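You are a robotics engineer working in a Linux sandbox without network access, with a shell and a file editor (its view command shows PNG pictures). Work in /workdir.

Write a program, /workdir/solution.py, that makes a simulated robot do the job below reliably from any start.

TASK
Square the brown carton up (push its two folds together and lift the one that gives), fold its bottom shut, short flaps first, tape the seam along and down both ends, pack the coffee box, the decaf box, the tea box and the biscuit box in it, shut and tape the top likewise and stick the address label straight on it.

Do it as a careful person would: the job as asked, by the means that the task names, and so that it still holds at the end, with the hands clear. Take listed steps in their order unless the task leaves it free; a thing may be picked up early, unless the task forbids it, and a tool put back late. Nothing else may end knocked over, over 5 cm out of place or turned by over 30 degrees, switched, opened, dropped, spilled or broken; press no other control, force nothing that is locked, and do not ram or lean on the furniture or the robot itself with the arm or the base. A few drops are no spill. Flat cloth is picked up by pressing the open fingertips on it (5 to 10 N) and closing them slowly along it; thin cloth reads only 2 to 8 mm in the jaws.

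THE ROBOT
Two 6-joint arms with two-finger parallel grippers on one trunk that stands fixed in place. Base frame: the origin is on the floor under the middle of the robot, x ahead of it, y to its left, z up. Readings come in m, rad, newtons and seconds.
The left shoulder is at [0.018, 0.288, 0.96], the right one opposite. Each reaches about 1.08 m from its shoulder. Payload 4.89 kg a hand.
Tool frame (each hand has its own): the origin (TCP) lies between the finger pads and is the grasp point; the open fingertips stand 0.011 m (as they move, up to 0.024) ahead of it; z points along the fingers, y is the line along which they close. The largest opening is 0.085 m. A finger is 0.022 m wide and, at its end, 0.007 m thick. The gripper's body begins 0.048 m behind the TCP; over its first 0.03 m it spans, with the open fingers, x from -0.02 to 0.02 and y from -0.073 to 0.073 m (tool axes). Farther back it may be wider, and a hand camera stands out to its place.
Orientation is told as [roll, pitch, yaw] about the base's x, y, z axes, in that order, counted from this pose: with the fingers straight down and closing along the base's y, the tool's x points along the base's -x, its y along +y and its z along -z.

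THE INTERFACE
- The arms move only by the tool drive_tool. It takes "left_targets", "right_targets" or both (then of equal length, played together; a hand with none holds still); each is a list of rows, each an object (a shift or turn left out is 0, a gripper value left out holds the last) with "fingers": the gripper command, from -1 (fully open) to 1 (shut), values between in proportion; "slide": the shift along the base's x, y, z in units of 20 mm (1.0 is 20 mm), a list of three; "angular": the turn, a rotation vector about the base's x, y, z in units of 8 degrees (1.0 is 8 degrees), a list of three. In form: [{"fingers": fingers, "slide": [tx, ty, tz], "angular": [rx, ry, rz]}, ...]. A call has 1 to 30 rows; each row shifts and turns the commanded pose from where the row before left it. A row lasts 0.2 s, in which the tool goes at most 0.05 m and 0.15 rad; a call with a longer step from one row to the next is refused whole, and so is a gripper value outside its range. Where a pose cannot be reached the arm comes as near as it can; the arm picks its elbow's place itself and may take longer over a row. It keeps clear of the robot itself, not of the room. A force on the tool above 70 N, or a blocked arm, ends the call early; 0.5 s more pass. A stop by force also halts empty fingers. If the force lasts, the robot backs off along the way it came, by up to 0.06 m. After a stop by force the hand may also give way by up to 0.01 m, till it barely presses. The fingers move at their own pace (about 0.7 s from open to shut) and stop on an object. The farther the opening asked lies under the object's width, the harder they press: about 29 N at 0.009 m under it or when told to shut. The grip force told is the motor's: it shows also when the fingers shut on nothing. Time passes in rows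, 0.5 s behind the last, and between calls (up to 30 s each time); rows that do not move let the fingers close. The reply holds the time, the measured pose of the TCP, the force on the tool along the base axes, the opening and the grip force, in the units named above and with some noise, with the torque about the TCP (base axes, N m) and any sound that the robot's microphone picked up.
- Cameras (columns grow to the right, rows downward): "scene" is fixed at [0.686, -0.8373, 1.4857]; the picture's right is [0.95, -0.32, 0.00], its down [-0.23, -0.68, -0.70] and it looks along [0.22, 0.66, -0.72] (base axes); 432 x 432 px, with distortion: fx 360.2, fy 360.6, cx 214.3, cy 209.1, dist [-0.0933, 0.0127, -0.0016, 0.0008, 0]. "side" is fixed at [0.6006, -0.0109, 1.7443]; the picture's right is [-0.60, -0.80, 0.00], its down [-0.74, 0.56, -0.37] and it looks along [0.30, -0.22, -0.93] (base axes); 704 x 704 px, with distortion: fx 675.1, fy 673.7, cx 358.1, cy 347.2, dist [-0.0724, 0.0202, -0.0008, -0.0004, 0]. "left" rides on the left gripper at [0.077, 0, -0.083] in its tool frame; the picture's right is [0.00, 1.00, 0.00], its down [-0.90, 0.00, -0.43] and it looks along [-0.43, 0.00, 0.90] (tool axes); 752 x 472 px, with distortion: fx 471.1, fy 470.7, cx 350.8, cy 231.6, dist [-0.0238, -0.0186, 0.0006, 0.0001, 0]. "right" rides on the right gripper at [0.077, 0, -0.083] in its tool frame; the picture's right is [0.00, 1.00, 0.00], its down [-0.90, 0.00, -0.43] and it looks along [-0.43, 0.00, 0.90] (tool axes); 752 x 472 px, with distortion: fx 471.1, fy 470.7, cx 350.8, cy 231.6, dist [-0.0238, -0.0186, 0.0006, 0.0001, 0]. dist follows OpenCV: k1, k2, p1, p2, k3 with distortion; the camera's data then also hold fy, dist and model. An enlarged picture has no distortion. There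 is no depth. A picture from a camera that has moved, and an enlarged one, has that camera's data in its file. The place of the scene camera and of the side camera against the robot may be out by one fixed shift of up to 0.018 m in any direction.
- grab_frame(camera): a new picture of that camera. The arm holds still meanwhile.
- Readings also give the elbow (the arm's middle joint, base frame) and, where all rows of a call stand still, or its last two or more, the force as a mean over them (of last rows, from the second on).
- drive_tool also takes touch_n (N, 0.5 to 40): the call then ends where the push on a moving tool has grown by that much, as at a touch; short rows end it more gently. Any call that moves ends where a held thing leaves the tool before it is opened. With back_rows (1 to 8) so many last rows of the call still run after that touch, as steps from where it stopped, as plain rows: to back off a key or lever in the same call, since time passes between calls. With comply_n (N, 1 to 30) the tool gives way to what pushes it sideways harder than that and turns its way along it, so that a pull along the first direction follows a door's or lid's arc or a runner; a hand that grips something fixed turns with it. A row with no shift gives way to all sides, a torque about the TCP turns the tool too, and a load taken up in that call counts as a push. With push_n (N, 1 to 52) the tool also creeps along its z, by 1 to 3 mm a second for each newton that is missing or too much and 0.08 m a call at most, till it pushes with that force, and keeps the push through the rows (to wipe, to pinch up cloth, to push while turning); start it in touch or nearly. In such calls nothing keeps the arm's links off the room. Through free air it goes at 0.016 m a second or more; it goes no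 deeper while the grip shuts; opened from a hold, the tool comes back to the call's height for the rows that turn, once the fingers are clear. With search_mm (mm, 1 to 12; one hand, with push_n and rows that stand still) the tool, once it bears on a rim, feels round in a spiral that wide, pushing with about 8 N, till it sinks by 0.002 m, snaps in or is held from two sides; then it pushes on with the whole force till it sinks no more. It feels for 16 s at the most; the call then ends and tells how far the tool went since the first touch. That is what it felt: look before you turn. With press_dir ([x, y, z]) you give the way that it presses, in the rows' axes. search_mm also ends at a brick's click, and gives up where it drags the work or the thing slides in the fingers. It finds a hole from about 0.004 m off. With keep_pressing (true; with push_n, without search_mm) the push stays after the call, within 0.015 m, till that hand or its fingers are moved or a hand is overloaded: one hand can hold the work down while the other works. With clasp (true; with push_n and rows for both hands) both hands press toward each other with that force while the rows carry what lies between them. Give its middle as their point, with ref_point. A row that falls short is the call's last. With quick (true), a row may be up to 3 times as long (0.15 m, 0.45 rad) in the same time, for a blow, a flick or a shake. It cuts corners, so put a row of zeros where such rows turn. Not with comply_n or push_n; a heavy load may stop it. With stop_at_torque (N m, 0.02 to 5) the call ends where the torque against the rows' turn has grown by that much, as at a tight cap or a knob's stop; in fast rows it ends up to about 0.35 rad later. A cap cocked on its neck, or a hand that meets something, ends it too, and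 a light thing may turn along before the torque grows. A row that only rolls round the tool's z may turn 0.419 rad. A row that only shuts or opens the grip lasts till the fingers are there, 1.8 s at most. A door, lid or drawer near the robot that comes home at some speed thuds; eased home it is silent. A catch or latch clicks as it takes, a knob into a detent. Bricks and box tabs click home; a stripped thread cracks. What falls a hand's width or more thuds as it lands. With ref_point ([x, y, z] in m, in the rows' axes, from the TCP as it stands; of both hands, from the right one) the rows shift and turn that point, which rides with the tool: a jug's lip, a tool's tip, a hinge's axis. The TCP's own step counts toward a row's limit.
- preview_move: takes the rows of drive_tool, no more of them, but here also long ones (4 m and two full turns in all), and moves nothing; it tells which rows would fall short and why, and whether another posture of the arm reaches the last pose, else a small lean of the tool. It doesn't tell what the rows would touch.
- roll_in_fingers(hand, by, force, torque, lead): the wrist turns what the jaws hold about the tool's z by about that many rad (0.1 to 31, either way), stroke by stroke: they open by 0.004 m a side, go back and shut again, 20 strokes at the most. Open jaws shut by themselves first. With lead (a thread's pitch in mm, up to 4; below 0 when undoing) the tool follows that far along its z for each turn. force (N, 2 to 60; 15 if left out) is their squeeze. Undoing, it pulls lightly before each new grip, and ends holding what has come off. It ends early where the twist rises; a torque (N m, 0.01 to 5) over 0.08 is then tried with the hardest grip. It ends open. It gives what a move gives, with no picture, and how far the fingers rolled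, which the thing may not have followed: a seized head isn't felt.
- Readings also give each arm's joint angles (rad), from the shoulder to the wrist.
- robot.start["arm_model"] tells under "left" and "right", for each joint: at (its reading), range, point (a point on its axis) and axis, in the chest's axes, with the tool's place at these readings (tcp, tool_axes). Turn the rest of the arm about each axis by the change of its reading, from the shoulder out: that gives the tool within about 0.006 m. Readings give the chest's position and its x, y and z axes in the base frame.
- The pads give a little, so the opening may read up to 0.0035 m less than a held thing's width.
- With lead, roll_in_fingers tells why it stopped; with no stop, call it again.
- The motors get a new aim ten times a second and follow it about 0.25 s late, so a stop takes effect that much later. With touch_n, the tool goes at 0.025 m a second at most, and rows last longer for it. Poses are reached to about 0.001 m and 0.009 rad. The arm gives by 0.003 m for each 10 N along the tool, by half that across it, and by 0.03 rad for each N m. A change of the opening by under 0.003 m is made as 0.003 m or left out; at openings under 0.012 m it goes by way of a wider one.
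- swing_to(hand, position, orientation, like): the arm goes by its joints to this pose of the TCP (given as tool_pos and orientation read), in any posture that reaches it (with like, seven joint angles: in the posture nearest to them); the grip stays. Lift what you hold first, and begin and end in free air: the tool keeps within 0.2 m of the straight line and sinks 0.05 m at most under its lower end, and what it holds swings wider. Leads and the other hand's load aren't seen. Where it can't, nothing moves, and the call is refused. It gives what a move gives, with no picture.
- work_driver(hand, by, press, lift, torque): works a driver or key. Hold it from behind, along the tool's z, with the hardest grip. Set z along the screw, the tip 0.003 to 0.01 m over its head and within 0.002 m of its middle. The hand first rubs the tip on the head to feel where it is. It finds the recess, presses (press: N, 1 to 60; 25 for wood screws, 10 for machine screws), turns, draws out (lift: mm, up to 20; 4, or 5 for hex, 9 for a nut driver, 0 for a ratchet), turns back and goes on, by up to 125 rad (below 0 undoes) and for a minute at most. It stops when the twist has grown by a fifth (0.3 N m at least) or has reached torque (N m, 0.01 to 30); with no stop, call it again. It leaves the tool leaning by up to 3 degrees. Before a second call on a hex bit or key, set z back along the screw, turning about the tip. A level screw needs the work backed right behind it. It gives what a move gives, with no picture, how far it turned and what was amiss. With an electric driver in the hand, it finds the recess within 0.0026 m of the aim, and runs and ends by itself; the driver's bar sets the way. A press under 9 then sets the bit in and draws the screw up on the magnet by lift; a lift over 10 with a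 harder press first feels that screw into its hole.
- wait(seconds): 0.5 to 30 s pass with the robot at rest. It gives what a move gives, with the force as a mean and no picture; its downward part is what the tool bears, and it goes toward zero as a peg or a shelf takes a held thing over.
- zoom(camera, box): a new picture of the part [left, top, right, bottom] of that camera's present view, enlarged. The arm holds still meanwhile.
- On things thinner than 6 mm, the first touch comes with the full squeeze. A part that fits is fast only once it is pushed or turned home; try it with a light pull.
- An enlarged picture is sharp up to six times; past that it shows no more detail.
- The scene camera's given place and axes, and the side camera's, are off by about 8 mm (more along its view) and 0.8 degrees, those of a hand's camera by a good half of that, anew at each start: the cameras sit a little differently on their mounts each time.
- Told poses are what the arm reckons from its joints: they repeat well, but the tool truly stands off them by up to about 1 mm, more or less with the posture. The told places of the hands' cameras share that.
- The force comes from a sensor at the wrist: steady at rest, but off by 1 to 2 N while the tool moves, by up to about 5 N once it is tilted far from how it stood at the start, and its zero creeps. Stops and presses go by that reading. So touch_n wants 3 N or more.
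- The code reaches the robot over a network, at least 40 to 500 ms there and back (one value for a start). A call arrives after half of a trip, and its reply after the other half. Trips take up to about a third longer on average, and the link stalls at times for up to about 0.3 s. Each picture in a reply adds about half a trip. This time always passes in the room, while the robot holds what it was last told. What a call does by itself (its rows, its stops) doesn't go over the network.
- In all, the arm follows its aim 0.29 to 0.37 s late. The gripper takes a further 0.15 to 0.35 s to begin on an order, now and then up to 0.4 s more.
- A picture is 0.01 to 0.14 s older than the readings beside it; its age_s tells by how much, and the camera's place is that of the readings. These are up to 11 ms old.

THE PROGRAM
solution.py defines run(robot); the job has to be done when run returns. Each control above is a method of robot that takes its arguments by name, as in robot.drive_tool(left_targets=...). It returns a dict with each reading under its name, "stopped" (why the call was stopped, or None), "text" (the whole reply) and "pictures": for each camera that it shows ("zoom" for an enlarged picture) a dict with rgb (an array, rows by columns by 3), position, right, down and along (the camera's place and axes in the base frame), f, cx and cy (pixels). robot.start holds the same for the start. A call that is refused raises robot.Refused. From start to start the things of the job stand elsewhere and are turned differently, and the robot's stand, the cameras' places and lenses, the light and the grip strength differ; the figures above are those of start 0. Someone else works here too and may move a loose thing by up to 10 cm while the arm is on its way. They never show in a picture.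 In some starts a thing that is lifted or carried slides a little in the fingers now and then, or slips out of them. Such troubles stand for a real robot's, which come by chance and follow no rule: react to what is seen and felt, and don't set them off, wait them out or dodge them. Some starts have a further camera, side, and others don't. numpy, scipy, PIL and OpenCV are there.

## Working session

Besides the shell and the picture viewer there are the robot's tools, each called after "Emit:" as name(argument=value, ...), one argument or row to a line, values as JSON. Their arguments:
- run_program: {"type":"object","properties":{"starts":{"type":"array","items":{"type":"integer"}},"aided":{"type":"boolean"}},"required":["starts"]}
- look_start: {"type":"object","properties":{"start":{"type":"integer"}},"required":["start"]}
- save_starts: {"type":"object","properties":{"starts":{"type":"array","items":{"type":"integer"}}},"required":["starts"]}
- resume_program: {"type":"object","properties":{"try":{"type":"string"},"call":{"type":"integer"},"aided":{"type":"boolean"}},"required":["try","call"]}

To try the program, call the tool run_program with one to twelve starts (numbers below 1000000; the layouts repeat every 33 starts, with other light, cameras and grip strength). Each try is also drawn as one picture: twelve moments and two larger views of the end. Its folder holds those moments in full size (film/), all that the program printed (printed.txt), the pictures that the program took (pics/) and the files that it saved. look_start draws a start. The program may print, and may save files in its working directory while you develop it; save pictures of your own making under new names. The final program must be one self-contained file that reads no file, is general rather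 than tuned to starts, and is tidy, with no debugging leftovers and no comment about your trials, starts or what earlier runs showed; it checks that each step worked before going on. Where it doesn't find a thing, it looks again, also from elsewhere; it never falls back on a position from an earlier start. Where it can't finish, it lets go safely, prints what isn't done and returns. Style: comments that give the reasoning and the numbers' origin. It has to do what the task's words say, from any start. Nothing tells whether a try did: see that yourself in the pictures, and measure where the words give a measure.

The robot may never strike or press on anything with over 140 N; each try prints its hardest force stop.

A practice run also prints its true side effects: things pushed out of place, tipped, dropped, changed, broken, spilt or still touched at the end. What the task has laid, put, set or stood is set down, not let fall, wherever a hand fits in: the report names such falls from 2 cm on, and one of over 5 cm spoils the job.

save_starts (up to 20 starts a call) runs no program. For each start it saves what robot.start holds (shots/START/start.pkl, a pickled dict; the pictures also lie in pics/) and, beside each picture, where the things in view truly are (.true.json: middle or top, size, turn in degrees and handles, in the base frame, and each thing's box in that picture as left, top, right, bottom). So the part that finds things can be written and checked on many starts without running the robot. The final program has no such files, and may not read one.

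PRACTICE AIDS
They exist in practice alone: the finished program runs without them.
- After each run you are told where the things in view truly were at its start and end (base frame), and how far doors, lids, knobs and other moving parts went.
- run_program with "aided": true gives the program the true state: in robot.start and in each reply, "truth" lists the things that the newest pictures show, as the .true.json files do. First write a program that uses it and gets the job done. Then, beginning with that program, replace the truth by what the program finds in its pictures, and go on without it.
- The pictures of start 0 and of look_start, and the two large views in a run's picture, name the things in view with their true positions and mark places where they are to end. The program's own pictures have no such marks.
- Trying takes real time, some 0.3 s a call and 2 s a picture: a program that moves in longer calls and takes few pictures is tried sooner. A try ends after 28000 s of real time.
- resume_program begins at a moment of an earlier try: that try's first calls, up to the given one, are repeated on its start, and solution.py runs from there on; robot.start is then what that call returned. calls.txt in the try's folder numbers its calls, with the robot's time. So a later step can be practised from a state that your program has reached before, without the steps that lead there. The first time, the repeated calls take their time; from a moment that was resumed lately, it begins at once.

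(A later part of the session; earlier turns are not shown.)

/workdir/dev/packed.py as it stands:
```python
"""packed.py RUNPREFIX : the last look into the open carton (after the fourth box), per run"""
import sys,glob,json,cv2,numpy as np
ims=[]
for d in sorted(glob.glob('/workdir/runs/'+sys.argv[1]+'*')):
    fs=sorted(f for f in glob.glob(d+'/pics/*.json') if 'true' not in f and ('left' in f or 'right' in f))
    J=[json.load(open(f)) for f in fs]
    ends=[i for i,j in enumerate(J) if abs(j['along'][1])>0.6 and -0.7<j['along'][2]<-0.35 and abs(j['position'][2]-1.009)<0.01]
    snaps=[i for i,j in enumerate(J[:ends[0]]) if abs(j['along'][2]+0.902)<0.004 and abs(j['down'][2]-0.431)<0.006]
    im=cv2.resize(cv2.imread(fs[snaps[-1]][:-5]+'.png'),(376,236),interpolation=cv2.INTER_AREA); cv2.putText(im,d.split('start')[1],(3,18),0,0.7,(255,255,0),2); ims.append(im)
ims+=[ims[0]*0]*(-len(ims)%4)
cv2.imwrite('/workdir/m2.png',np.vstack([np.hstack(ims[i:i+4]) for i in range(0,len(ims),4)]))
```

View /workdir/m2.png

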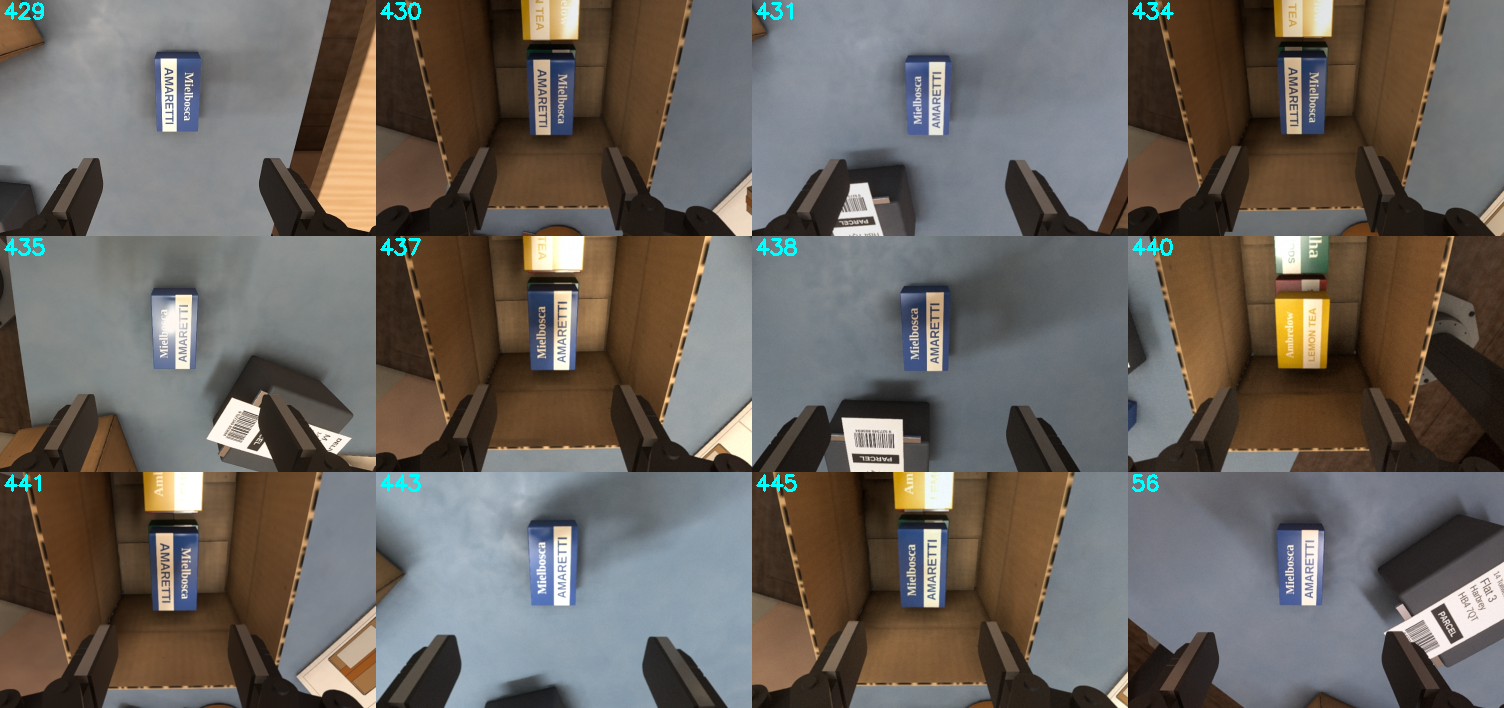

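```bash
cd /workdir && sed -i "s/abs(j\['along'\]\[2\]+0.902)<0.004 and abs(j\['down'\]\[2\]-0.431)<0.006/j['down'][2]>0.3 and j['along'][2]<-0.85/" dev/packed.py && python3 dev/packed.py 069
```

```text
(no output)
```

View /workdir/m2.png

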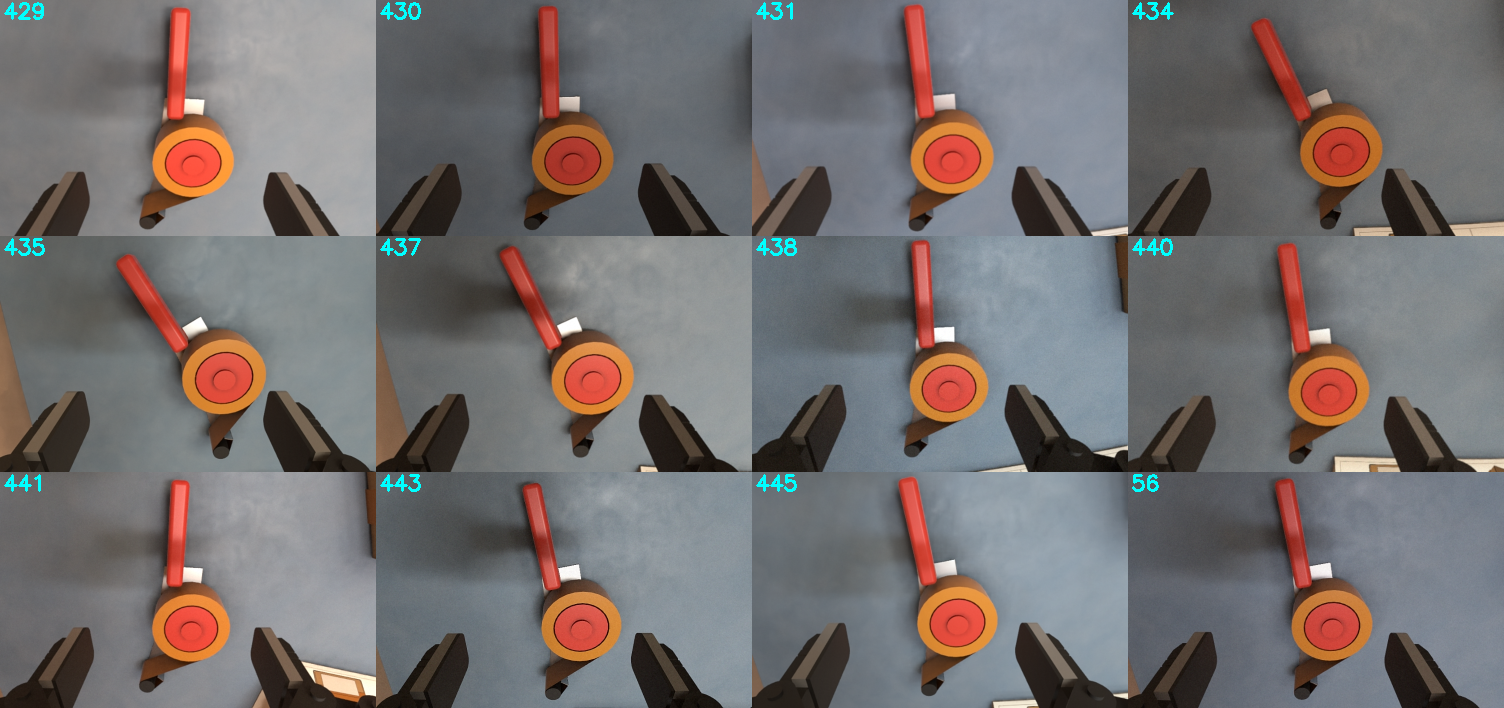

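```bash
cd /workdir && sed -i "s/j\['down'\]\[2\]>0.3 and j\['along'\]\[2\]<-0.85/j['down'][2]>0.3 and j['along'][2]<-0.85 and abs(j['right'][1])<0.6/" dev/packed.py && python3 dev/packed.py 069
```

```text
(no output)
```

View /workdir/m2.png

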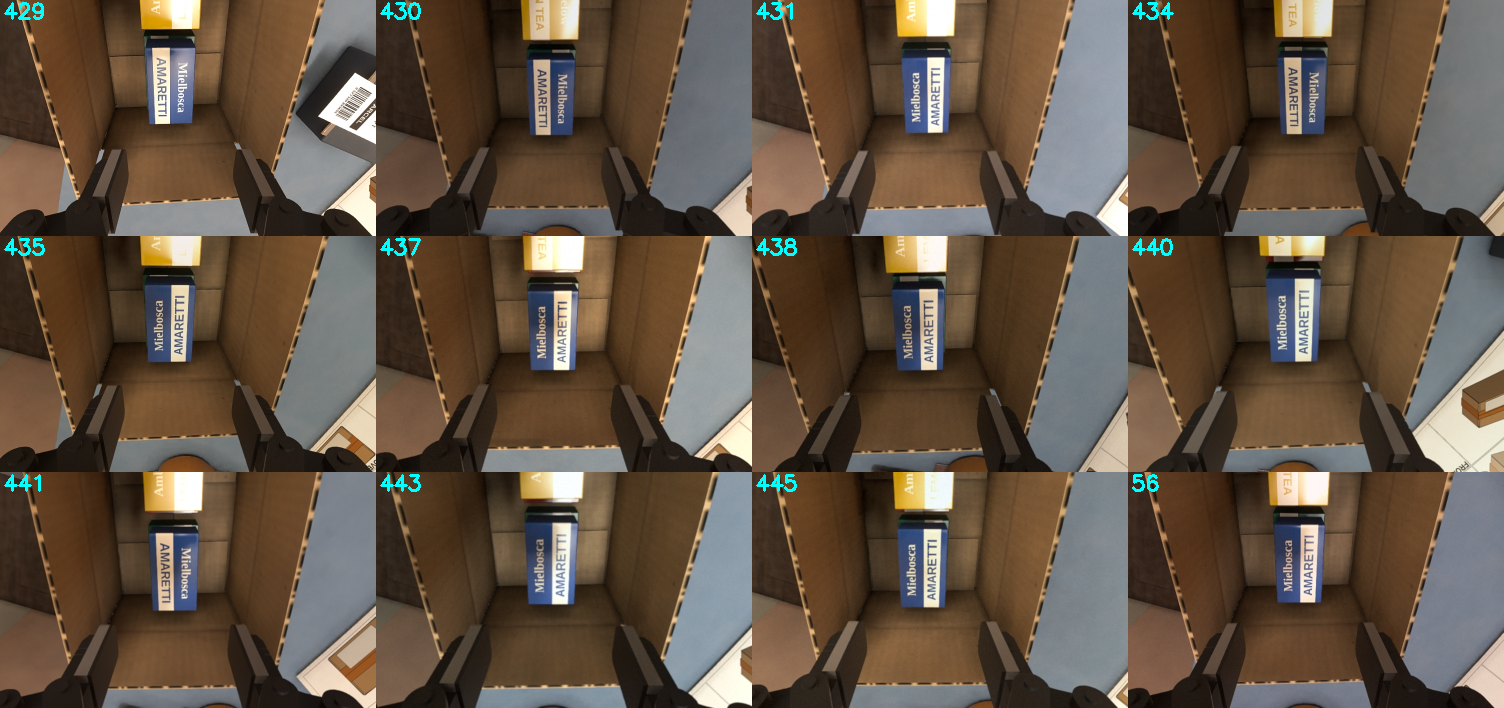

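```bash
cd /workdir && cmp solution.py final_v10.py
```

```text
(no output)
```

Emit:
run_program(
  starts=[438,432,433,436,439,442,444,447,450,453,456,459],
)

```text
start 438: the program ran to its end; ended at 1038 s after 369 calls; force stops 0; side effects: none; picture: runs/075_start438/film.png
truly, at the start (base frame, m): brown carton middle [0.777, -0.192, 0.742], turned -75.0 degrees; coffee box middle [0.679, 0.074, 0.761], turned -37.0 degrees; brown carton inside top [0.734, -0.204, 0.818], turned -75.0 degrees; decaf box middle [0.708, 0.208, 0.761], turned 103.0 degrees; tea box middle [0.813, 0.031, 0.76], turned -77.0 degrees; biscuit box middle [0.856, 0.123, 0.759], turned 164.0 degrees; address label middle [0.991, 0.025, 0.815], turned -108.0 degrees; brown carton front bottom flap middle [0.691, -0.216, 0.742], turned to 0.0 degrees (shut 90.0, open 0.0); brown carton left bottom flap middle [0.685, -0.181, 0.748], turned to 0.0 degrees (shut 90.0, open 0.0); brown carton back bottom flap middle [0.731, -0.36, 0.751], turned to 0.0 degrees (shut 90.0, open 0.0); brown carton right bottom flap middle [0.744, -0.393, 0.744], turned to -0.0 degrees (shut 90.0, open 0.0); brown carton left wall middle [0.767, -0.158, 0.748], turned to 2.0 degrees (shut 90.0, open 0.0); brown carton back wall middle [0.816, -0.336, 0.751], turned to 178.0 degrees (shut 90.0, open 0.0); brown carton left top flap middle [0.849, -0.135, 0.748], turned to 0.0 degrees (shut 90.0, open 0.0); brown carton front top flap middle [0.862, -0.168, 0.742], turned to 0.0 degrees (shut 90.0, open 0.0); brown carton back top flap middle [0.902, -0.313, 0.751], turned to 0.0 degrees (shut 90.0, open 0.0)
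truly, at the end (base frame, m): brown carton middle [0.753, -0.143, 0.792], turned -71.0 degrees; coffee box middle [0.664, -0.125, 0.768], turned 109.0 degrees; brown carton inside top [0.681, -0.167, 0.748], turned -71.0 degrees; decaf box middle [0.695, -0.216, 0.768], turned -71.0 degrees; tea box middle [0.666, -0.127, 0.809], turned 108.0 degrees; biscuit box middle [0.696, -0.214, 0.808], turned 109.0 degrees; address label middle [0.644, -0.179, 0.845], turned -161.0 degrees; brown carton back top flap middle [0.644, -0.182, 0.843], turned to 90.1 degrees (shut 90.0, open 0.0); brown carton right top flap middle [0.704, -0.238, 0.839], turned to 89.8 degrees (shut 90.0, open 0.0); brown carton back wall middle [0.608, -0.194, 0.792], turned to 90.8 degrees (shut 90.0, open 0.0)
truly, parts that move: brown carton front bottom flap turns from 90 (shut) to 0 (open) degrees: 0 at the start, 0 to 90.3 on the way, 90 at the end; brown carton left bottom flap turns from 90 (shut) to 0 (open) degrees: 0 at the start, 0 to 133.9 on the way, 89.7 at the end; brown carton back bottom flap turns from 90 (shut) to 0 (open) degrees: 0 at the start, -0.5 to 90.3 on the way, 90 at the end; brown carton right bottom flap turns from 90 (shut) to 0 (open) degrees: -0 at the start, -0 to 121.5 on the way, 89.7 at the end; brown carton left wall turns from 90 (shut) to 0 (open) degrees: 2 at the start, 2 to 97.4 on the way, 89.2 at the end; brown carton back wall turns from 90 (shut) to 0 (open) degrees: 178 at the start, 82.6 to 178 on the way, 90.8 at the end; brown carton left top flap turns from 90 (shut) to 0 (open) degrees: 0 at the start, 0 to 90 on the way, 89.8 at the end; brown carton front top flap turns from 90 (shut) to 0 (open) degrees: 0 at the start, -0.8 to 90.3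 on the way, 90.1 at the end
All steps are done.

start 432: the program ran to its end; ended at 1031 s after 362 calls; force stops 0; side effects: none; picture: runs/075_start432/film.png
truly, at the start (base frame, m): brown carton middle [0.688, -0.21, 0.742], turned -91.0 degrees; coffee box middle [0.768, 0.214, 0.761], turned -139.0 degrees; brown carton inside top [0.643, -0.209, 0.818], turned -91.0 degrees; decaf box middle [0.539, 0.076, 0.761], turned -30.0 degrees; tea box middle [0.551, -0.036, 0.76], turned 172.0 degrees; biscuit box middle [0.728, 0.046, 0.759], turned -60.0 degrees; address label middle [0.865, -0.034, 0.815], turned -114.0 degrees; brown carton back bottom flap middle [0.596, -0.358, 0.751], turned to 0.0 degrees (shut 90.0, open 0.0); brown carton back wall middle [0.685, -0.36, 0.751], turned to 178.0 degrees (shut 90.0, open 0.0); brown carton front bottom flap middle [0.599, -0.208, 0.742], turned to 0.0 degrees (shut 90.0, open 0.0); brown carton left bottom flap middle [0.604, -0.173, 0.748], turned to 0.0 degrees (shut 90.0, open 0.0); brown carton left wall middle [0.689, -0.175, 0.748], turned to 2.0 degrees (shut 90.0, open 0.0); brown carton back top flap middle [0.773, -0.362, 0.751], turned to 0.0 degrees (shut 90.0, open 0.0); brown carton front top flap middle [0.777, -0.212, 0.742], turned to 0.0 degrees (shut 90.0, open 0.0); brown carton left top flap middle [0.774, -0.177, 0.748], turned to 0.0 degrees (shut 90.0, open 0.0); red tape gun middle [0.696, -0.558, 0.769], turned 3.0 degrees
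truly, at the end (base frame, m): brown carton middle [0.649, -0.144, 0.792], turned -69.0 degrees; coffee box middle [0.559, -0.124, 0.768], turned -69.0 degrees; brown carton inside top [0.578, -0.171, 0.748], turned -69.0 degrees; decaf box middle [0.597, -0.218, 0.768], turned -69.0 degrees; tea box middle [0.56, -0.126, 0.809], turned -69.0 degrees; biscuit box middle [0.596, -0.218, 0.808], turned -69.0 degrees; address label middle [0.546, -0.188, 0.845], turned -158.0 degrees; brown carton right top flap middle [0.604, -0.241, 0.839], turned to 89.8 degrees (shut 90.0, open 0.0); brown carton back top flap middle [0.542, -0.188, 0.843], turned to 90.1 degrees (shut 90.0, open 0.0); brown carton right wall middle [0.618, -0.277, 0.792], turned to 89.0 degrees (shut 90.0, open 0.0); brown carton back wall middle [0.507, -0.201, 0.792], turned to 91.0 degrees (shut 90.0, open 0.0); brown carton front top flap middle [0.614, -0.157, 0.843], turned to 90.1 degrees (shut 90.0, open 0.0); brown carton left top flap middle [0.552, -0.104, 0.839], turned to 89.8 degrees (shut 90.0, open 0.0)
truly, parts that move: brown carton back bottom flap turns from 90 (shut) to 0 (open) degrees: 0 at the start, -0.6 to 90.3 on the way, 90 at the end; brown carton back wall turns from 90 (shut) to 0 (open) degrees: 178 at the start, 70.4 to 178 on the way, 91 at the end; brown carton front bottom flap turns from 90 (shut) to 0 (open) degrees: 0 at the start, 0 to 90.3 on the way, 89.9 at the end; brown carton left bottom flap turns from 90 (shut) to 0 (open) degrees: 0 at the start, 0 to 127.4 on the way, 89.7 at the end; brown carton left wall turns from 90 (shut) to 0 (open) degrees: 2 at the start, 2 to 109.6 on the way, 89 at the end; brown carton back top flap turns from 90 (shut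) to 0 (open) degrees: 0 at the start, 0 to 90.3 on the way, 90.1 at the end; brown carton front top flap turns from 90 (shut) to 0 (open) degrees: 0 at the start, -0.2 to 90.3 on the way, 90.1 at the end; brown carton left top flap turns from 90 (shut) to 0 (open) degrees: 0 at the start, 0 to 90 on the way, 89.8 at the end
All steps are done.

start 433: the program ran to its end; ended at 1103 s after 408 calls; force stops 0; side effects: none; picture: runs/075_start433/film.png
truly, at the start (base frame, m): brown carton middle [0.76, -0.219, 0.742], turned -75.0 degrees; coffee box middle [0.688, -0.051, 0.761], turned -176.0 degrees; brown carton inside top [0.717, -0.231, 0.818], turned -75.0 degrees; decaf box middle [0.692, 0.048, 0.761], turned -159.0 degrees; tea box middle [0.833, 0.017, 0.76], turned 64.0 degrees; biscuit box middle [0.955, 0.156, 0.759], turned -136.0 degrees; address label middle [0.987, -0.008, 0.815], turned -80.0 degrees; brown carton front bottom flap middle [0.674, -0.242, 0.742], turned to 0.0 degrees (shut 90.0, open 0.0); brown carton left bottom flap middle [0.668, -0.207, 0.748], turned to 0.0 degrees (shut 90.0, open 0.0); brown carton back bottom flap middle [0.713, -0.387, 0.751], turned to 0.0 degrees (shut 90.0, open 0.0); brown carton left wall middle [0.75, -0.185, 0.748], turned to 2.0 degrees (shut 90.0, open 0.0); brown carton back wall middle [0.799, -0.364, 0.751], turned to 178.0 degrees (shut 90.0, open 0.0); brown carton right wall middle [0.808, -0.398, 0.744], turned to 2.0 degrees (shut 90.0, open 0.0); brown carton left top flap middle [0.832, -0.163, 0.748], turned to 0.0 degrees (shut 90.0, open 0.0); brown carton front top flap middle [0.845, -0.196, 0.742], turned to 0.0 degrees (shut 90.0, open 0.0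); brown carton back top flap middle [0.885, -0.34, 0.751], turned to 0.0 degrees (shut 90.0, open 0.0)
truly, at the end (base frame, m): brown carton middle [0.75, -0.146, 0.793], turned -70.0 degrees; coffee box middle [0.659, -0.132, 0.768], turned 111.0 degrees; brown carton inside top [0.678, -0.173, 0.748], turned -70.0 degrees; decaf box middle [0.696, -0.223, 0.768], turned 111.0 degrees; tea box middle [0.662, -0.131, 0.809], turned 110.0 degrees; biscuit box middle [0.696, -0.223, 0.808], turned 111.0 degrees; address label middle [0.645, -0.193, 0.845], turned -159.0 degrees; brown carton back top flap middle [0.643, -0.188, 0.843], turned to 90.1 degrees (shut 90.0, open 0.0); brown carton right top flap middle [0.704, -0.243, 0.839], turned to 89.8 degrees (shut 90.0, open 0.0); brown carton back wall middle [0.607, -0.202, 0.792], turned to 90.9 degrees (shut 90.0, open 0.0)
truly, parts that move: brown carton front bottom flap turns from 90 (shut) to 0 (open) degrees: 0 at the start, 0 to 90.3 on the way, 90 at the end; brown carton left bottom flap turns from 90 (shut) to 0 (open) degrees: 0 at the start, 0 to 129.1 on the way, 89.7 at the end; brown carton back bottom flap turns from 90 (shut) to 0 (open) degrees: 0 at the start, -0.5 to 90.3 on the way, 90 at the end; brown carton left wall turns from 90 (shut) to 0 (open) degrees: 2 at the start, 2 to 97.4 on the way, 89.1 at the end; brown carton back wall turns from 90 (shut) to 0 (open) degrees: 178 at the start, 82.6 to 178 on the way, 90.9 at the end; brown carton right wall turns from 90 (shut) to 0 (open) degrees: 2 at the start, 2 to 97.4 on the way, 89.1 at the end; brown carton left top flap turns from 90 (shut) to 0 (open) degrees: 0 at the start, 0 to 90 on the way, 89.8 at the end; brown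 carton front top flap turns from 90 (shut) to 0 (open) degrees: 0 at the start, -0.1 to 90.3 on the way, 90.1 at the end
Could not square the carton: the right hand has lost what it carried.
All steps are done.

start 436: the program ran to its end; ended at 1165 s after 434 calls; force stops 0; side effects: none; picture: runs/075_start436/film.png
truly, at the start (base frame, m): brown carton middle [0.696, -0.295, 0.742], turned -66.0 degrees; coffee box middle [0.679, -0.086, 0.761], turned 7.0 degrees; brown carton inside top [0.655, -0.314, 0.818], turned -66.0 degrees; decaf box middle [0.811, -0.072, 0.761], turned 90.0 degrees; tea box middle [0.934, -0.209, 0.76], turned 4.0 degrees; biscuit box middle [0.766, 0.088, 0.759], turned -71.0 degrees; address label middle [0.925, -0.034, 0.815], turned -92.0 degrees; brown carton back bottom flap middle [0.677, -0.469, 0.751], turned to 0.0 degrees (shut 90.0, open 0.0); brown carton front bottom flap middle [0.615, -0.332, 0.742], turned to 0.0 degrees (shut 90.0, open 0.0); brown carton left bottom flap middle [0.604, -0.298, 0.748], turned to 0.0 degrees (shut 90.0, open 0.0); brown carton back wall middle [0.758, -0.432, 0.751], turned to 178.0 degrees (shut 90.0, open 0.0); brown carton left wall middle [0.681, -0.263, 0.748], turned to 2.0 degrees (shut 90.0, open 0.0); brown carton back top flap middle [0.839, -0.395, 0.751], turned to 0.0 degrees (shut 90.0, open 0.0); brown carton front top flap middle [0.777, -0.259, 0.742], turned to 0.0 degrees (shut 90.0, open 0.0); brown carton left top flap middle [0.759, -0.228, 0.748], turned to 0.0 degrees (shut 90.0, open 0.0); red tape gun middle [0.804, -0.642, 0.769], turned 20.0 degrees
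truly, at the end (base frame, m): brown carton middle [0.754, -0.17, 0.793], turned -72.0 degrees; coffee box middle [0.662, -0.146, 0.768], turned 107.0 degrees; brown carton inside top [0.681, -0.193, 0.748], turned -72.0 degrees; decaf box middle [0.693, -0.243, 0.768], turned -72.0 degrees; tea box middle [0.663, -0.147, 0.809], turned 107.0 degrees; biscuit box middle [0.693, -0.244, 0.808], turned -73.0 degrees; address label middle [0.647, -0.211, 0.845], turned -162.0 degrees; brown carton back top flap middle [0.644, -0.207, 0.843], turned to 90.1 degrees (shut 90.0, open 0.0); brown carton right top flap middle [0.703, -0.264, 0.839], turned to 89.8 degrees (shut 90.0, open 0.0); brown carton back wall middle [0.608, -0.218, 0.792], turned to 91.0 degrees (shut 90.0, open 0.0); brown carton right wall middle [0.715, -0.301, 0.792], turned to 89.0 degrees (shut 90.0, open 0.0)
truly, parts that move: brown carton back bottom flap turns from 90 (shut) to 0 (open) degrees: 0 at the start, -0.6 to 90.3 on the way, 89.9 at the end; brown carton front bottom flap turns from 90 (shut) to 0 (open) degrees: 0 at the start, 0 to 90.3 on the way, 89.9 at the end; brown carton left bottom flap turns from 90 (shut) to 0 (open) degrees: 0 at the start, 0 to 130.7 on the way, 89.7 at the end; brown carton back wall turns from 90 (shut) to 0 (open) degrees: 178 at the start, 82.5 to 178 on the way, 91 at the end; brown carton left wall turns from 90 (shut) to 0 (open) degrees: 2 at the start, 2 to 97.5 on the way, 89 at the end; brown carton back top flap turns from 90 (shut) to 0 (open) degrees: 0 at the start, 0 to 90.3 on the way, 90.1 at the end; brown carton front top flap turns from 90 (shut) to 0 (open) degrees: 0 at the start, 0 to 90.3 on the way, 90.1 at the end; brown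 carton left top flap turns from 90 (shut) to 0 (open) degrees: 0 at the start, 0 to 90 on the way, 89.8 at the end
Could not square the carton: the right hand has lost what it carried.
All steps are done.

start 439: the program ran to its end; ended at 1018 s after 378 calls; force stops 0; side effects: none; picture: runs/075_start439/film.png
truly, at the start (base frame, m): brown carton middle [0.668, -0.135, 0.742], turned -81.0 degrees; coffee box middle [0.874, 0.213, 0.761], turned 178.0 degrees; brown carton inside top [0.623, -0.142, 0.818], turned -81.0 degrees; decaf box middle [0.603, 0.089, 0.761], turned -105.0 degrees; tea box middle [0.734, 0.113, 0.76], turned -42.0 degrees; biscuit box middle [0.618, 0.244, 0.759], turned -51.0 degrees; address label middle [0.91, 0.062, 0.815], turned -69.0 degrees; brown carton front bottom flap middle [0.58, -0.149, 0.742], turned to 0.0 degrees (shut 90.0, open 0.0); brown carton left bottom flap middle [0.578, -0.114, 0.748], turned to 0.0 degrees (shut 90.0, open 0.0); brown carton back bottom flap middle [0.603, -0.297, 0.751], turned to 0.0 degrees (shut 90.0, open 0.0); brown carton right bottom flap middle [0.612, -0.331, 0.744], turned to -0.0 degrees (shut 90.0, open 0.0); brown carton left wall middle [0.662, -0.101, 0.748], turned to 2.0 degrees (shut 90.0, open 0.0); brown carton back wall middle [0.691, -0.284, 0.751], turned to 178.0 degrees (shut 90.0, open 0.0); brown carton right wall middle [0.696, -0.318, 0.744], turned to 2.0 degrees (shut 90.0, open 0.0); brown carton left top flap middle [0.746, -0.088, 0.748], turned to 0.0 degrees (shut 90.0, open 0.0); brown carton front top flap middle [0.755, -0.122, 0.742], turned to 0.0 degrees (shut 90.0, open 0.0)
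truly, at the end (base frame, m): brown carton middle [0.701, -0.164, 0.793], turned -71.0 degrees; coffee box middle [0.613, -0.144, 0.768], turned -71.0 degrees; brown carton inside top [0.628, -0.189, 0.748], turned -71.0 degrees; decaf box middle [0.645, -0.237, 0.768], turned 109.0 degrees; tea box middle [0.613, -0.145, 0.809], turned 109.0 degrees; biscuit box middle [0.645, -0.236, 0.808], turned -70.0 degrees; address label middle [0.595, -0.206, 0.845], turned -159.0 degrees; brown carton right top flap middle [0.653, -0.26, 0.839], turned to 89.8 degrees (shut 90.0, open 0.0); brown carton back top flap middle [0.593, -0.204, 0.843], turned to 90.1 degrees (shut 90.0, open 0.0); brown carton back wall middle [0.557, -0.217, 0.792], turned to 90.9 degrees (shut 90.0, open 0.0); brown carton right wall middle [0.666, -0.296, 0.792], turned to 89.1 degrees (shut 90.0, open 0.0); brown carton front top flap middle [0.665, -0.177, 0.843], turned to 90.1 degrees (shut 90.0, open 0.0); brown carton left top flap middle [0.605, -0.121, 0.839], turned to 89.8 degrees (shut 90.0, open 0.0)
truly, parts that move: brown carton front bottom flap turns from 90 (shut) to 0 (open) degrees: 0 at the start, 0 to 90.3 on the way, 90 at the end; brown carton left bottom flap turns from 90 (shut) to 0 (open) degrees: 0 at the start, 0 to 126.2 on the way, 89.7 at the end; brown carton back bottom flap turns from 90 (shut) to 0 (open) degrees: 0 at the start, -0.5 to 90.3 on the way, 90 at the end; brown carton right bottom flap turns from 90 (shut) to 0 (open) degrees: -0 at the start, -0 to 128.8 on the way, 89.7 at the end; brown carton left wall turns from 90 (shut) to 0 (open) degrees: 2 at the start, 2 to 99.3 on the way, 89.1 at the end; brown carton back wall turns from 90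 (shut) to 0 (open) degrees: 178 at the start, 80.7 to 178 on the way, 90.9 at the end; brown carton right wall turns from 90 (shut) to 0 (open) degrees: 2 at the start, 2 to 99.3 on the way, 89.1 at the end; brown carton left top flap turns from 90 (shut) to 0 (open) degrees: 0 at the start, 0 to 90 on the way, 89.8 at the end
All steps are done.

start 442: the program ran to its end; ended at 1220 s after 434 calls; force stops 0; side effects: none; picture: runs/075_start442/film.png
truly, at the start (base frame, m): brown carton middle [0.803, -0.213, 0.742], turned -64.0 degrees; coffee box middle [0.713, 0.05, 0.761], turned -6.0 degrees; brown carton inside top [0.763, -0.233, 0.818], turned -64.0 degrees; decaf box middle [0.733, 0.141, 0.761], turned 12.0 degrees; tea box middle [0.856, 0.014, 0.76], turned 34.0 degrees; biscuit box middle [0.866, 0.147, 0.759], turned 174.0 degrees; address label middle [1.019, 0.053, 0.815], turned -107.0 degrees; brown carton front bottom flap middle [0.723, -0.253, 0.742], turned to 0.0 degrees (shut 90.0, open 0.0); brown carton left bottom flap middle [0.711, -0.219, 0.748], turned to 0.0 degrees (shut 90.0, open 0.0); brown carton back bottom flap middle [0.79, -0.387, 0.751], turned to 0.0 degrees (shut 90.0, open 0.0); brown carton left wall middle [0.787, -0.182, 0.748], turned to 2.0 degrees (shut 90.0, open 0.0); brown carton back wall middle [0.869, -0.348, 0.751], turned to 178.0 degrees (shut 90.0, open 0.0); brown carton left top flap middle [0.863, -0.144, 0.748], turned to 0.0 degrees (shut 90.0, open 0.0); brown carton front top flap middle [0.882, -0.174, 0.742], turned to 0.0 degrees (shut 90.0, open 0.0); brown carton back top flap middle [0.949, -0.308, 0.751], turned to 0.0 degrees (shut 90.0, open 0.0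); red tape gun middle [0.925, -0.577, 0.769], turned 22.0 degrees
truly, at the end (base frame, m): brown carton middle [0.8, -0.094, 0.793], turned -71.0 degrees; coffee box middle [0.711, -0.075, 0.768], turned 109.0 degrees; brown carton inside top [0.728, -0.119, 0.748], turned -71.0 degrees; decaf box middle [0.743, -0.17, 0.768], turned -70.0 degrees; tea box middle [0.711, -0.076, 0.809], turned 109.0 degrees; biscuit box middle [0.744, -0.169, 0.808], turned 109.0 degrees; address label middle [0.695, -0.137, 0.845], turned -161.0 degrees
truly, parts that move: brown carton front bottom flap turns from 90 (shut) to 0 (open) degrees: 0 at the start, -0.2 to 90.3 on the way, 89.9 at the end; brown carton left bottom flap turns from 90 (shut) to 0 (open) degrees: 0 at the start, 0 to 127.8 on the way, 89.7 at the end; brown carton back bottom flap turns from 90 (shut) to 0 (open) degrees: 0 at the start, -0.4 to 90.3 on the way, 89.9 at the end; brown carton left wall turns from 90 (shut) to 0 (open) degrees: 2 at the start, 2 to 113.3 on the way, 89 at the end; brown carton back wall turns from 90 (shut) to 0 (open) degrees: 178 at the start, 66.7 to 178 on the way, 91 at the end; brown carton left top flap turns from 90 (shut) to 0 (open) degrees: 0 at the start, 0 to 90 on the way, 89.7 at the end; brown carton front top flap turns from 90 (shut) to 0 (open) degrees: 0 at the start, -0.1 to 90.3 on the way, 90.1 at the end; brown carton back top flap turns from 90 (shut) to 0 (open) degrees: 0 at the start, 0 to 90.3 on the way, 90.1 at the end
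All steps are done.

start 444: the program ran to its end; ended at 1127 s after 383 calls; force stops 0; side effects: none; picture: runs/075_start444/film.png
truly, at the start (base frame, m): brown carton middle [0.77, -0.205, 0.742], turned -90.0 degrees; coffee box middle [0.757, 0.027, 0.761], turned 16.0 degrees; brown carton inside top [0.725, -0.205, 0.818], turned -90.0 degrees; decaf box middle [0.642, 0.18, 0.761], turned -93.0 degrees; tea box middle [0.763, 0.136, 0.76], turned 19.0 degrees; biscuit box middle [0.95, -0.104, 0.759], turned 96.0 degrees; address label middle [0.933, 0.02, 0.815], turned -90.0 degrees; brown carton back bottom flap middle [0.681, -0.355, 0.751], turned to 0.0 degrees (shut 90.0, open 0.0); brown carton front bottom flap middle [0.681, -0.205, 0.742], turned to 0.0 degrees (shut 90.0, open 0.0); brown carton left bottom flap middle [0.685, -0.17, 0.748], turned to 0.0 degrees (shut 90.0, open 0.0); brown carton right bottom flap middle [0.685, -0.39, 0.744], turned to -0.0 degrees (shut 90.0, open 0.0); brown carton back wall middle [0.77, -0.355, 0.751], turned to 178.0 degrees (shut 90.0, open 0.0); brown carton left wall middle [0.77, -0.17, 0.748], turned to 2.0 degrees (shut 90.0, open 0.0); brown carton right wall middle [0.77, -0.39, 0.744], turned to 2.0 degrees (shut 90.0, open 0.0); brown carton back top flap middle [0.859, -0.355, 0.751], turned to 0.0 degrees (shut 90.0, open 0.0); brown carton left top flap middle [0.855, -0.17, 0.748], turned to 0.0 degrees (shut 90.0, open 0.0)
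truly, at the end (base frame, m): brown carton middle [0.752, -0.147, 0.793], turned -69.0 degrees; coffee box middle [0.661, -0.13, 0.768], turned 110.0 degrees; brown carton inside top [0.68, -0.174, 0.748], turned -69.0 degrees; decaf box middle [0.696, -0.226, 0.768], turned 110.0 degrees; tea box middle [0.663, -0.133, 0.809], turned 110.0 degrees; biscuit box middle [0.697, -0.224, 0.808], turned -70.0 degrees; address label middle [0.645, -0.19, 0.845], turned -160.0 degrees; brown carton back top flap middle [0.644, -0.19, 0.843], turned to 90.1 degrees (shut 90.0, open 0.0); brown carton right top flap middle [0.705, -0.244, 0.839], turned to 89.8 degrees (shut 90.0, open 0.0); brown carton back wall middle [0.609, -0.203, 0.792], turned to 91.0 degrees (shut 90.0, open 0.0)
truly, parts that move: brown carton back bottom flap turns from 90 (shut) to 0 (open) degrees: 0 at the start, -0.6 to 90.3 on the way, 89.9 at the end; brown carton front bottom flap turns from 90 (shut) to 0 (open) degrees: 0 at the start, 0 to 90.3 on the way, 89.9 at the end; brown carton left bottom flap turns from 90 (shut) to 0 (open) degrees: 0 at the start, 0 to 124.8 on the way, 89.7 at the end; brown carton right bottom flap turns from 90 (shut) to 0 (open) degrees: -0 at the start, -0 to 127.9 on the way, 89.7 at the end; brown carton back wall turns from 90 (shut) to 0 (open) degrees: 178 at the start, 82.8 to 178 on the way, 91 at the end; brown carton left wall turns from 90 (shut) to 0 (open) degrees: 2 at the start, 2 to 97.2 on the way, 89 at the end; brown carton right wall turns from 90 (shut) to 0 (open) degrees: 2 at the start, 2 to 97.2 on the way, 89 at the end; brown carton back top flap turns from 90 (shut) to 0 (open) degrees: 0 at the start, -0.1 to 90.3 on the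 way, 90.1 at the end
All steps are done.

start 447: the program ran to its end; ended at 1111 s after 412 calls; force stops 0; side effects: none; picture: runs/075_start447/film.png
truly, at the start (base frame, m): brown carton middle [0.806, -0.14, 0.742], turned -63.0 degrees; coffee box middle [0.598, 0.017, 0.761], turned -45.0 degrees; brown carton inside top [0.766, -0.16, 0.818], turned -63.0 degrees; decaf box middle [0.64, 0.263, 0.761], turned 172.0 degrees; tea box middle [0.698, 0.078, 0.76], turned -82.0 degrees; biscuit box middle [0.807, 0.158, 0.759], turned -82.0 degrees; address label middle [0.918, 0.109, 0.815], turned -92.0 degrees; brown carton back bottom flap middle [0.794, -0.314, 0.751], turned to 0.0 degrees (shut 90.0, open 0.0); brown carton front bottom flap middle [0.726, -0.18, 0.742], turned to 0.1 degrees (shut 90.0, open 0.0); brown carton left bottom flap middle [0.714, -0.147, 0.748], turned to 0.0 degrees (shut 90.0, open 0.0); brown carton back wall middle [0.873, -0.274, 0.751], turned to 178.0 degrees (shut 90.0, open 0.0); brown carton left wall middle [0.79, -0.109, 0.748], turned to 2.0 degrees (shut 90.0, open 0.0); red tape gun middle [0.756, -0.525, 0.769], turned -16.0 degrees; brown carton back top flap middle [0.953, -0.234, 0.751], turned to -0.1 degrees (shut 90.0, open 0.0); brown carton front top flap middle [0.885, -0.1, 0.742], turned to 0.0 degrees (shut 90.0, open 0.0); brown carton left top flap middle [0.866, -0.071, 0.748], turned to 0.0 degrees (shut 90.0, open 0.0)
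truly, at the end (base frame, m): brown carton middle [0.705, -0.106, 0.792], turned -70.0 degrees; coffee box middle [0.616, -0.086, 0.768], turned 110.0 degrees; brown carton inside top [0.633, -0.133, 0.748], turned -70.0 degrees; decaf box middle [0.649, -0.181, 0.768], turned 111.0 degrees; tea box middle [0.617, -0.09, 0.809], turned 110.0 degrees; biscuit box middle [0.65, -0.182, 0.808], turned -69.0 degrees; address label middle [0.599, -0.15, 0.845], turned -159.0 degrees; brown carton right top flap middle [0.659, -0.203, 0.839], turned to 89.8 degrees (shut 90.0, open 0.0); brown carton back top flap middle [0.598, -0.148, 0.843], turned to 90.1 degrees (shut 90.0, open 0.0); brown carton right wall middle [0.672, -0.239, 0.792], turned to 89.0 degrees (shut 90.0, open 0.0); brown carton back wall middle [0.562, -0.162, 0.792], turned to 91.0 degrees (shut 90.0, open 0.0)
truly, parts that move: brown carton back bottom flap turns from 90 (shut) to 0 (open) degrees: 0 at the start, -0.5 to 90.3 on the way, 90 at the end; brown carton front bottom flap turns from 90 (shut) to 0 (open) degrees: 0.1 at the start, -0 to 90.3 on the way, 90 at the end; brown carton left bottom flap turns from 90 (shut) to 0 (open) degrees: 0 at the start, 0 to 128.5 on the way, 89.7 at the end; brown carton back wall turns from 90 (shut) to 0 (open) degrees: 178 at the start, 65.6 to 178 on the way, 91 at the end; brown carton left wall turns from 90 (shut) to 0 (open) degrees: 2 at the start, 2 to 114.4 on the way, 89 at the end; brown carton back top flap turns from 90 (shut) to 0 (open) degrees: -0.1 at the start, -1 to 90.3 on the way, 90.1 at the end; brown carton front top flap turns from 90 (shut) to 0 (open) degrees: 0 at the start, -0.6 to 90.3 on the way, 90.1 at the end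; brown carton left top flap turns from 90 (shut) to 0 (open) degrees: 0 at the start, 0 to 90 on the way, 89.8 at the end
Could not shut and tape the bottom: the tape gun does not sit well in the fingers.
All steps are done.

start 450: the program ran to its end; ended at 1159 s after 423 calls; force stops 0; side effects: none; picture: runs/075_start450/film.png
truly, at the start (base frame, m): brown carton middle [0.855, -0.189, 0.742], turned -129.0 degrees; coffee box middle [0.832, 0.031, 0.761], turned 62.0 degrees; brown carton inside top [0.82, -0.161, 0.818], turned -129.0 degrees; decaf box middle [0.698, 0.035, 0.761], turned 170.0 degrees; tea box middle [1.007, 0.191, 0.76], turned 110.0 degrees; biscuit box middle [0.842, 0.21, 0.759], turned -59.0 degrees; address label middle [1.0, 0.039, 0.815], turned -109.0 degrees; brown carton back bottom flap middle [0.691, -0.25, 0.751], turned to 0.0 degrees (shut 90.0, open 0.0); brown carton right bottom flap middle [0.672, -0.28, 0.744], turned to -0.0 degrees (shut 90.0, open 0.0); brown carton back wall middle [0.76, -0.306, 0.751], turned to 178.0 degrees (shut 90.0, open 0.0); brown carton right wall middle [0.738, -0.333, 0.744], turned to 2.0 degrees (shut 90.0, open 0.0); brown carton front bottom flap middle [0.786, -0.133, 0.742], turned to 0.0 degrees (shut 90.0, open 0.0); brown carton left bottom flap middle [0.811, -0.109, 0.748], turned to 0.0 degrees (shut 90.0, open 0.0); brown carton right top flap middle [0.804, -0.387, 0.744], turned to -0.0 degrees (shut 90.0, open 0.0); brown carton back top flap middle [0.829, -0.362, 0.751], turned to 0.0 degrees (shut 90.0, open 0.0)
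truly, at the end (base frame, m): brown carton middle [0.804, -0.102, 0.792], turned -72.0 degrees; coffee box middle [0.714, -0.08, 0.768], turned 108.0 degrees; brown carton inside top [0.731, -0.126, 0.748], turned -72.0 degrees; decaf box middle [0.746, -0.175, 0.768], turned 109.0 degrees; tea box middle [0.714, -0.082, 0.809], turned -72.0 degrees; biscuit box middle [0.745, -0.173, 0.808], turned -71.0 degrees; address label middle [0.696, -0.14, 0.845], turned -161.0 degrees
truly, parts that move: brown carton back bottom flap turns from 90 (shut) to 0 (open) degrees: 0 at the start, -0.7 to 90.3 on the way, 90 at the end; brown carton right bottom flap turns from 90 (shut) to 0 (open) degrees: -0 at the start, -0 to 121.6 on the way, 89.7 at the end; brown carton back wall turns from 90 (shut) to 0 (open) degrees: 178 at the start, 82.4 to 178 on the way, 91 at the end; brown carton right wall turns from 90 (shut) to 0 (open) degrees: 2 at the start, 2 to 97.6 on the way, 89 at the end; brown carton front bottom flap turns from 90 (shut) to 0 (open) degrees: 0 at the start, -0.1 to 90.3 on the way, 90 at the end; brown carton left bottom flap turns from 90 (shut) to 0 (open) degrees: 0 at the start, 0 to 129.9 on the way, 89.7 at the end; brown carton right top flap turns from 90 (shut) to 0 (open) degrees: -0 at the start, -0 to 90 on the way, 89.8 at the end; brown carton back top flap turns from 90 (shut) to 0 (open) degrees: 0 at the start, 0 to 90.3 on the way, 90.1 at the end
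Could not pack the boxes: the left hand has lost what it carried.
All steps are done.

start 453: the program ran to its end; ended at 1020 s after 378 calls; force stops 0; side effects: none; picture: runs/075_start453/film.png
truly, at the start (base frame, m): brown carton middle [0.67, -0.155, 0.742], turned -90.0 degrees; coffee box middle [0.565, 0.045, 0.761], turned -86.0 degrees; brown carton inside top [0.625, -0.155, 0.818], turned -90.0 degrees; decaf box middle [0.56, 0.195, 0.761], turned 26.0 degrees; tea box middle [0.694, 0.021, 0.76], turned -78.0 degrees; biscuit box middle [0.718, 0.171, 0.759], turned 57.0 degrees; address label middle [0.833, 0.07, 0.815], turned -90.0 degrees; brown carton back wall middle [0.67, -0.305, 0.751], turned to 178.0 degrees (shut 90.0, open 0.0); brown carton back top flap middle [0.759, -0.305, 0.751], turned to 0.0 degrees (shut 90.0, open 0.0); brown carton back bottom flap middle [0.581, -0.305, 0.751], turned to 0.0 degrees (shut 90.0, open 0.0); brown carton front top flap middle [0.759, -0.155, 0.742], turned to 0.0 degrees (shut 90.0, open 0.0); brown carton left wall middle [0.67, -0.12, 0.748], turned to 2.0 degrees (shut 90.0, open 0.0); red tape gun middle [0.689, -0.556, 0.769], turned 10.0 degrees; brown carton front bottom flap middle [0.581, -0.155, 0.742], turned to 0.0 degrees (shut 90.0, open 0.0); brown carton left top flap middle [0.755, -0.12, 0.748], turned to 0.0 degrees (shut 90.0, open 0.0); brown carton left bottom flap middle [0.585, -0.12, 0.748], turned to 0.0 degrees (shut 90.0, open 0.0)
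truly, at the end (base frame, m): brown carton middle [0.654, -0.148, 0.793], turned -70.0 degrees; coffee box middle [0.564, -0.127, 0.768], turned 110.0 degrees; brown carton inside top [0.582, -0.175, 0.748], turned -70.0 degrees; decaf box middle [0.6, -0.223, 0.768], turned -70.0 degrees; tea box middle [0.564, -0.129, 0.809], turned 111.0 degrees; biscuit box middle [0.6, -0.224, 0.808], turned 110.0 degrees; address label middle [0.549, -0.191, 0.845], turned -160.0 degrees; brown carton right top flap middle [0.607, -0.245, 0.839], turned to 89.8 degrees (shut 90.0, open 0.0); brown carton back top flap middle [0.546, -0.19, 0.843], turned to 90.1 degrees (shut 90.0, open 0.0); brown carton right wall middle [0.621, -0.281, 0.792], turned to 89.1 degrees (shut 90.0, open 0.0); brown carton back wall middle [0.511, -0.203, 0.792], turned to 90.9 degrees (shut 90.0, open 0.0); brown carton front top flap middle [0.618, -0.161, 0.843], turned to 90.1 degrees (shut 90.0, open 0.0); brown carton left top flap middle [0.558, -0.106, 0.839], turned to 89.8 degrees (shut 90.0, open 0.0)
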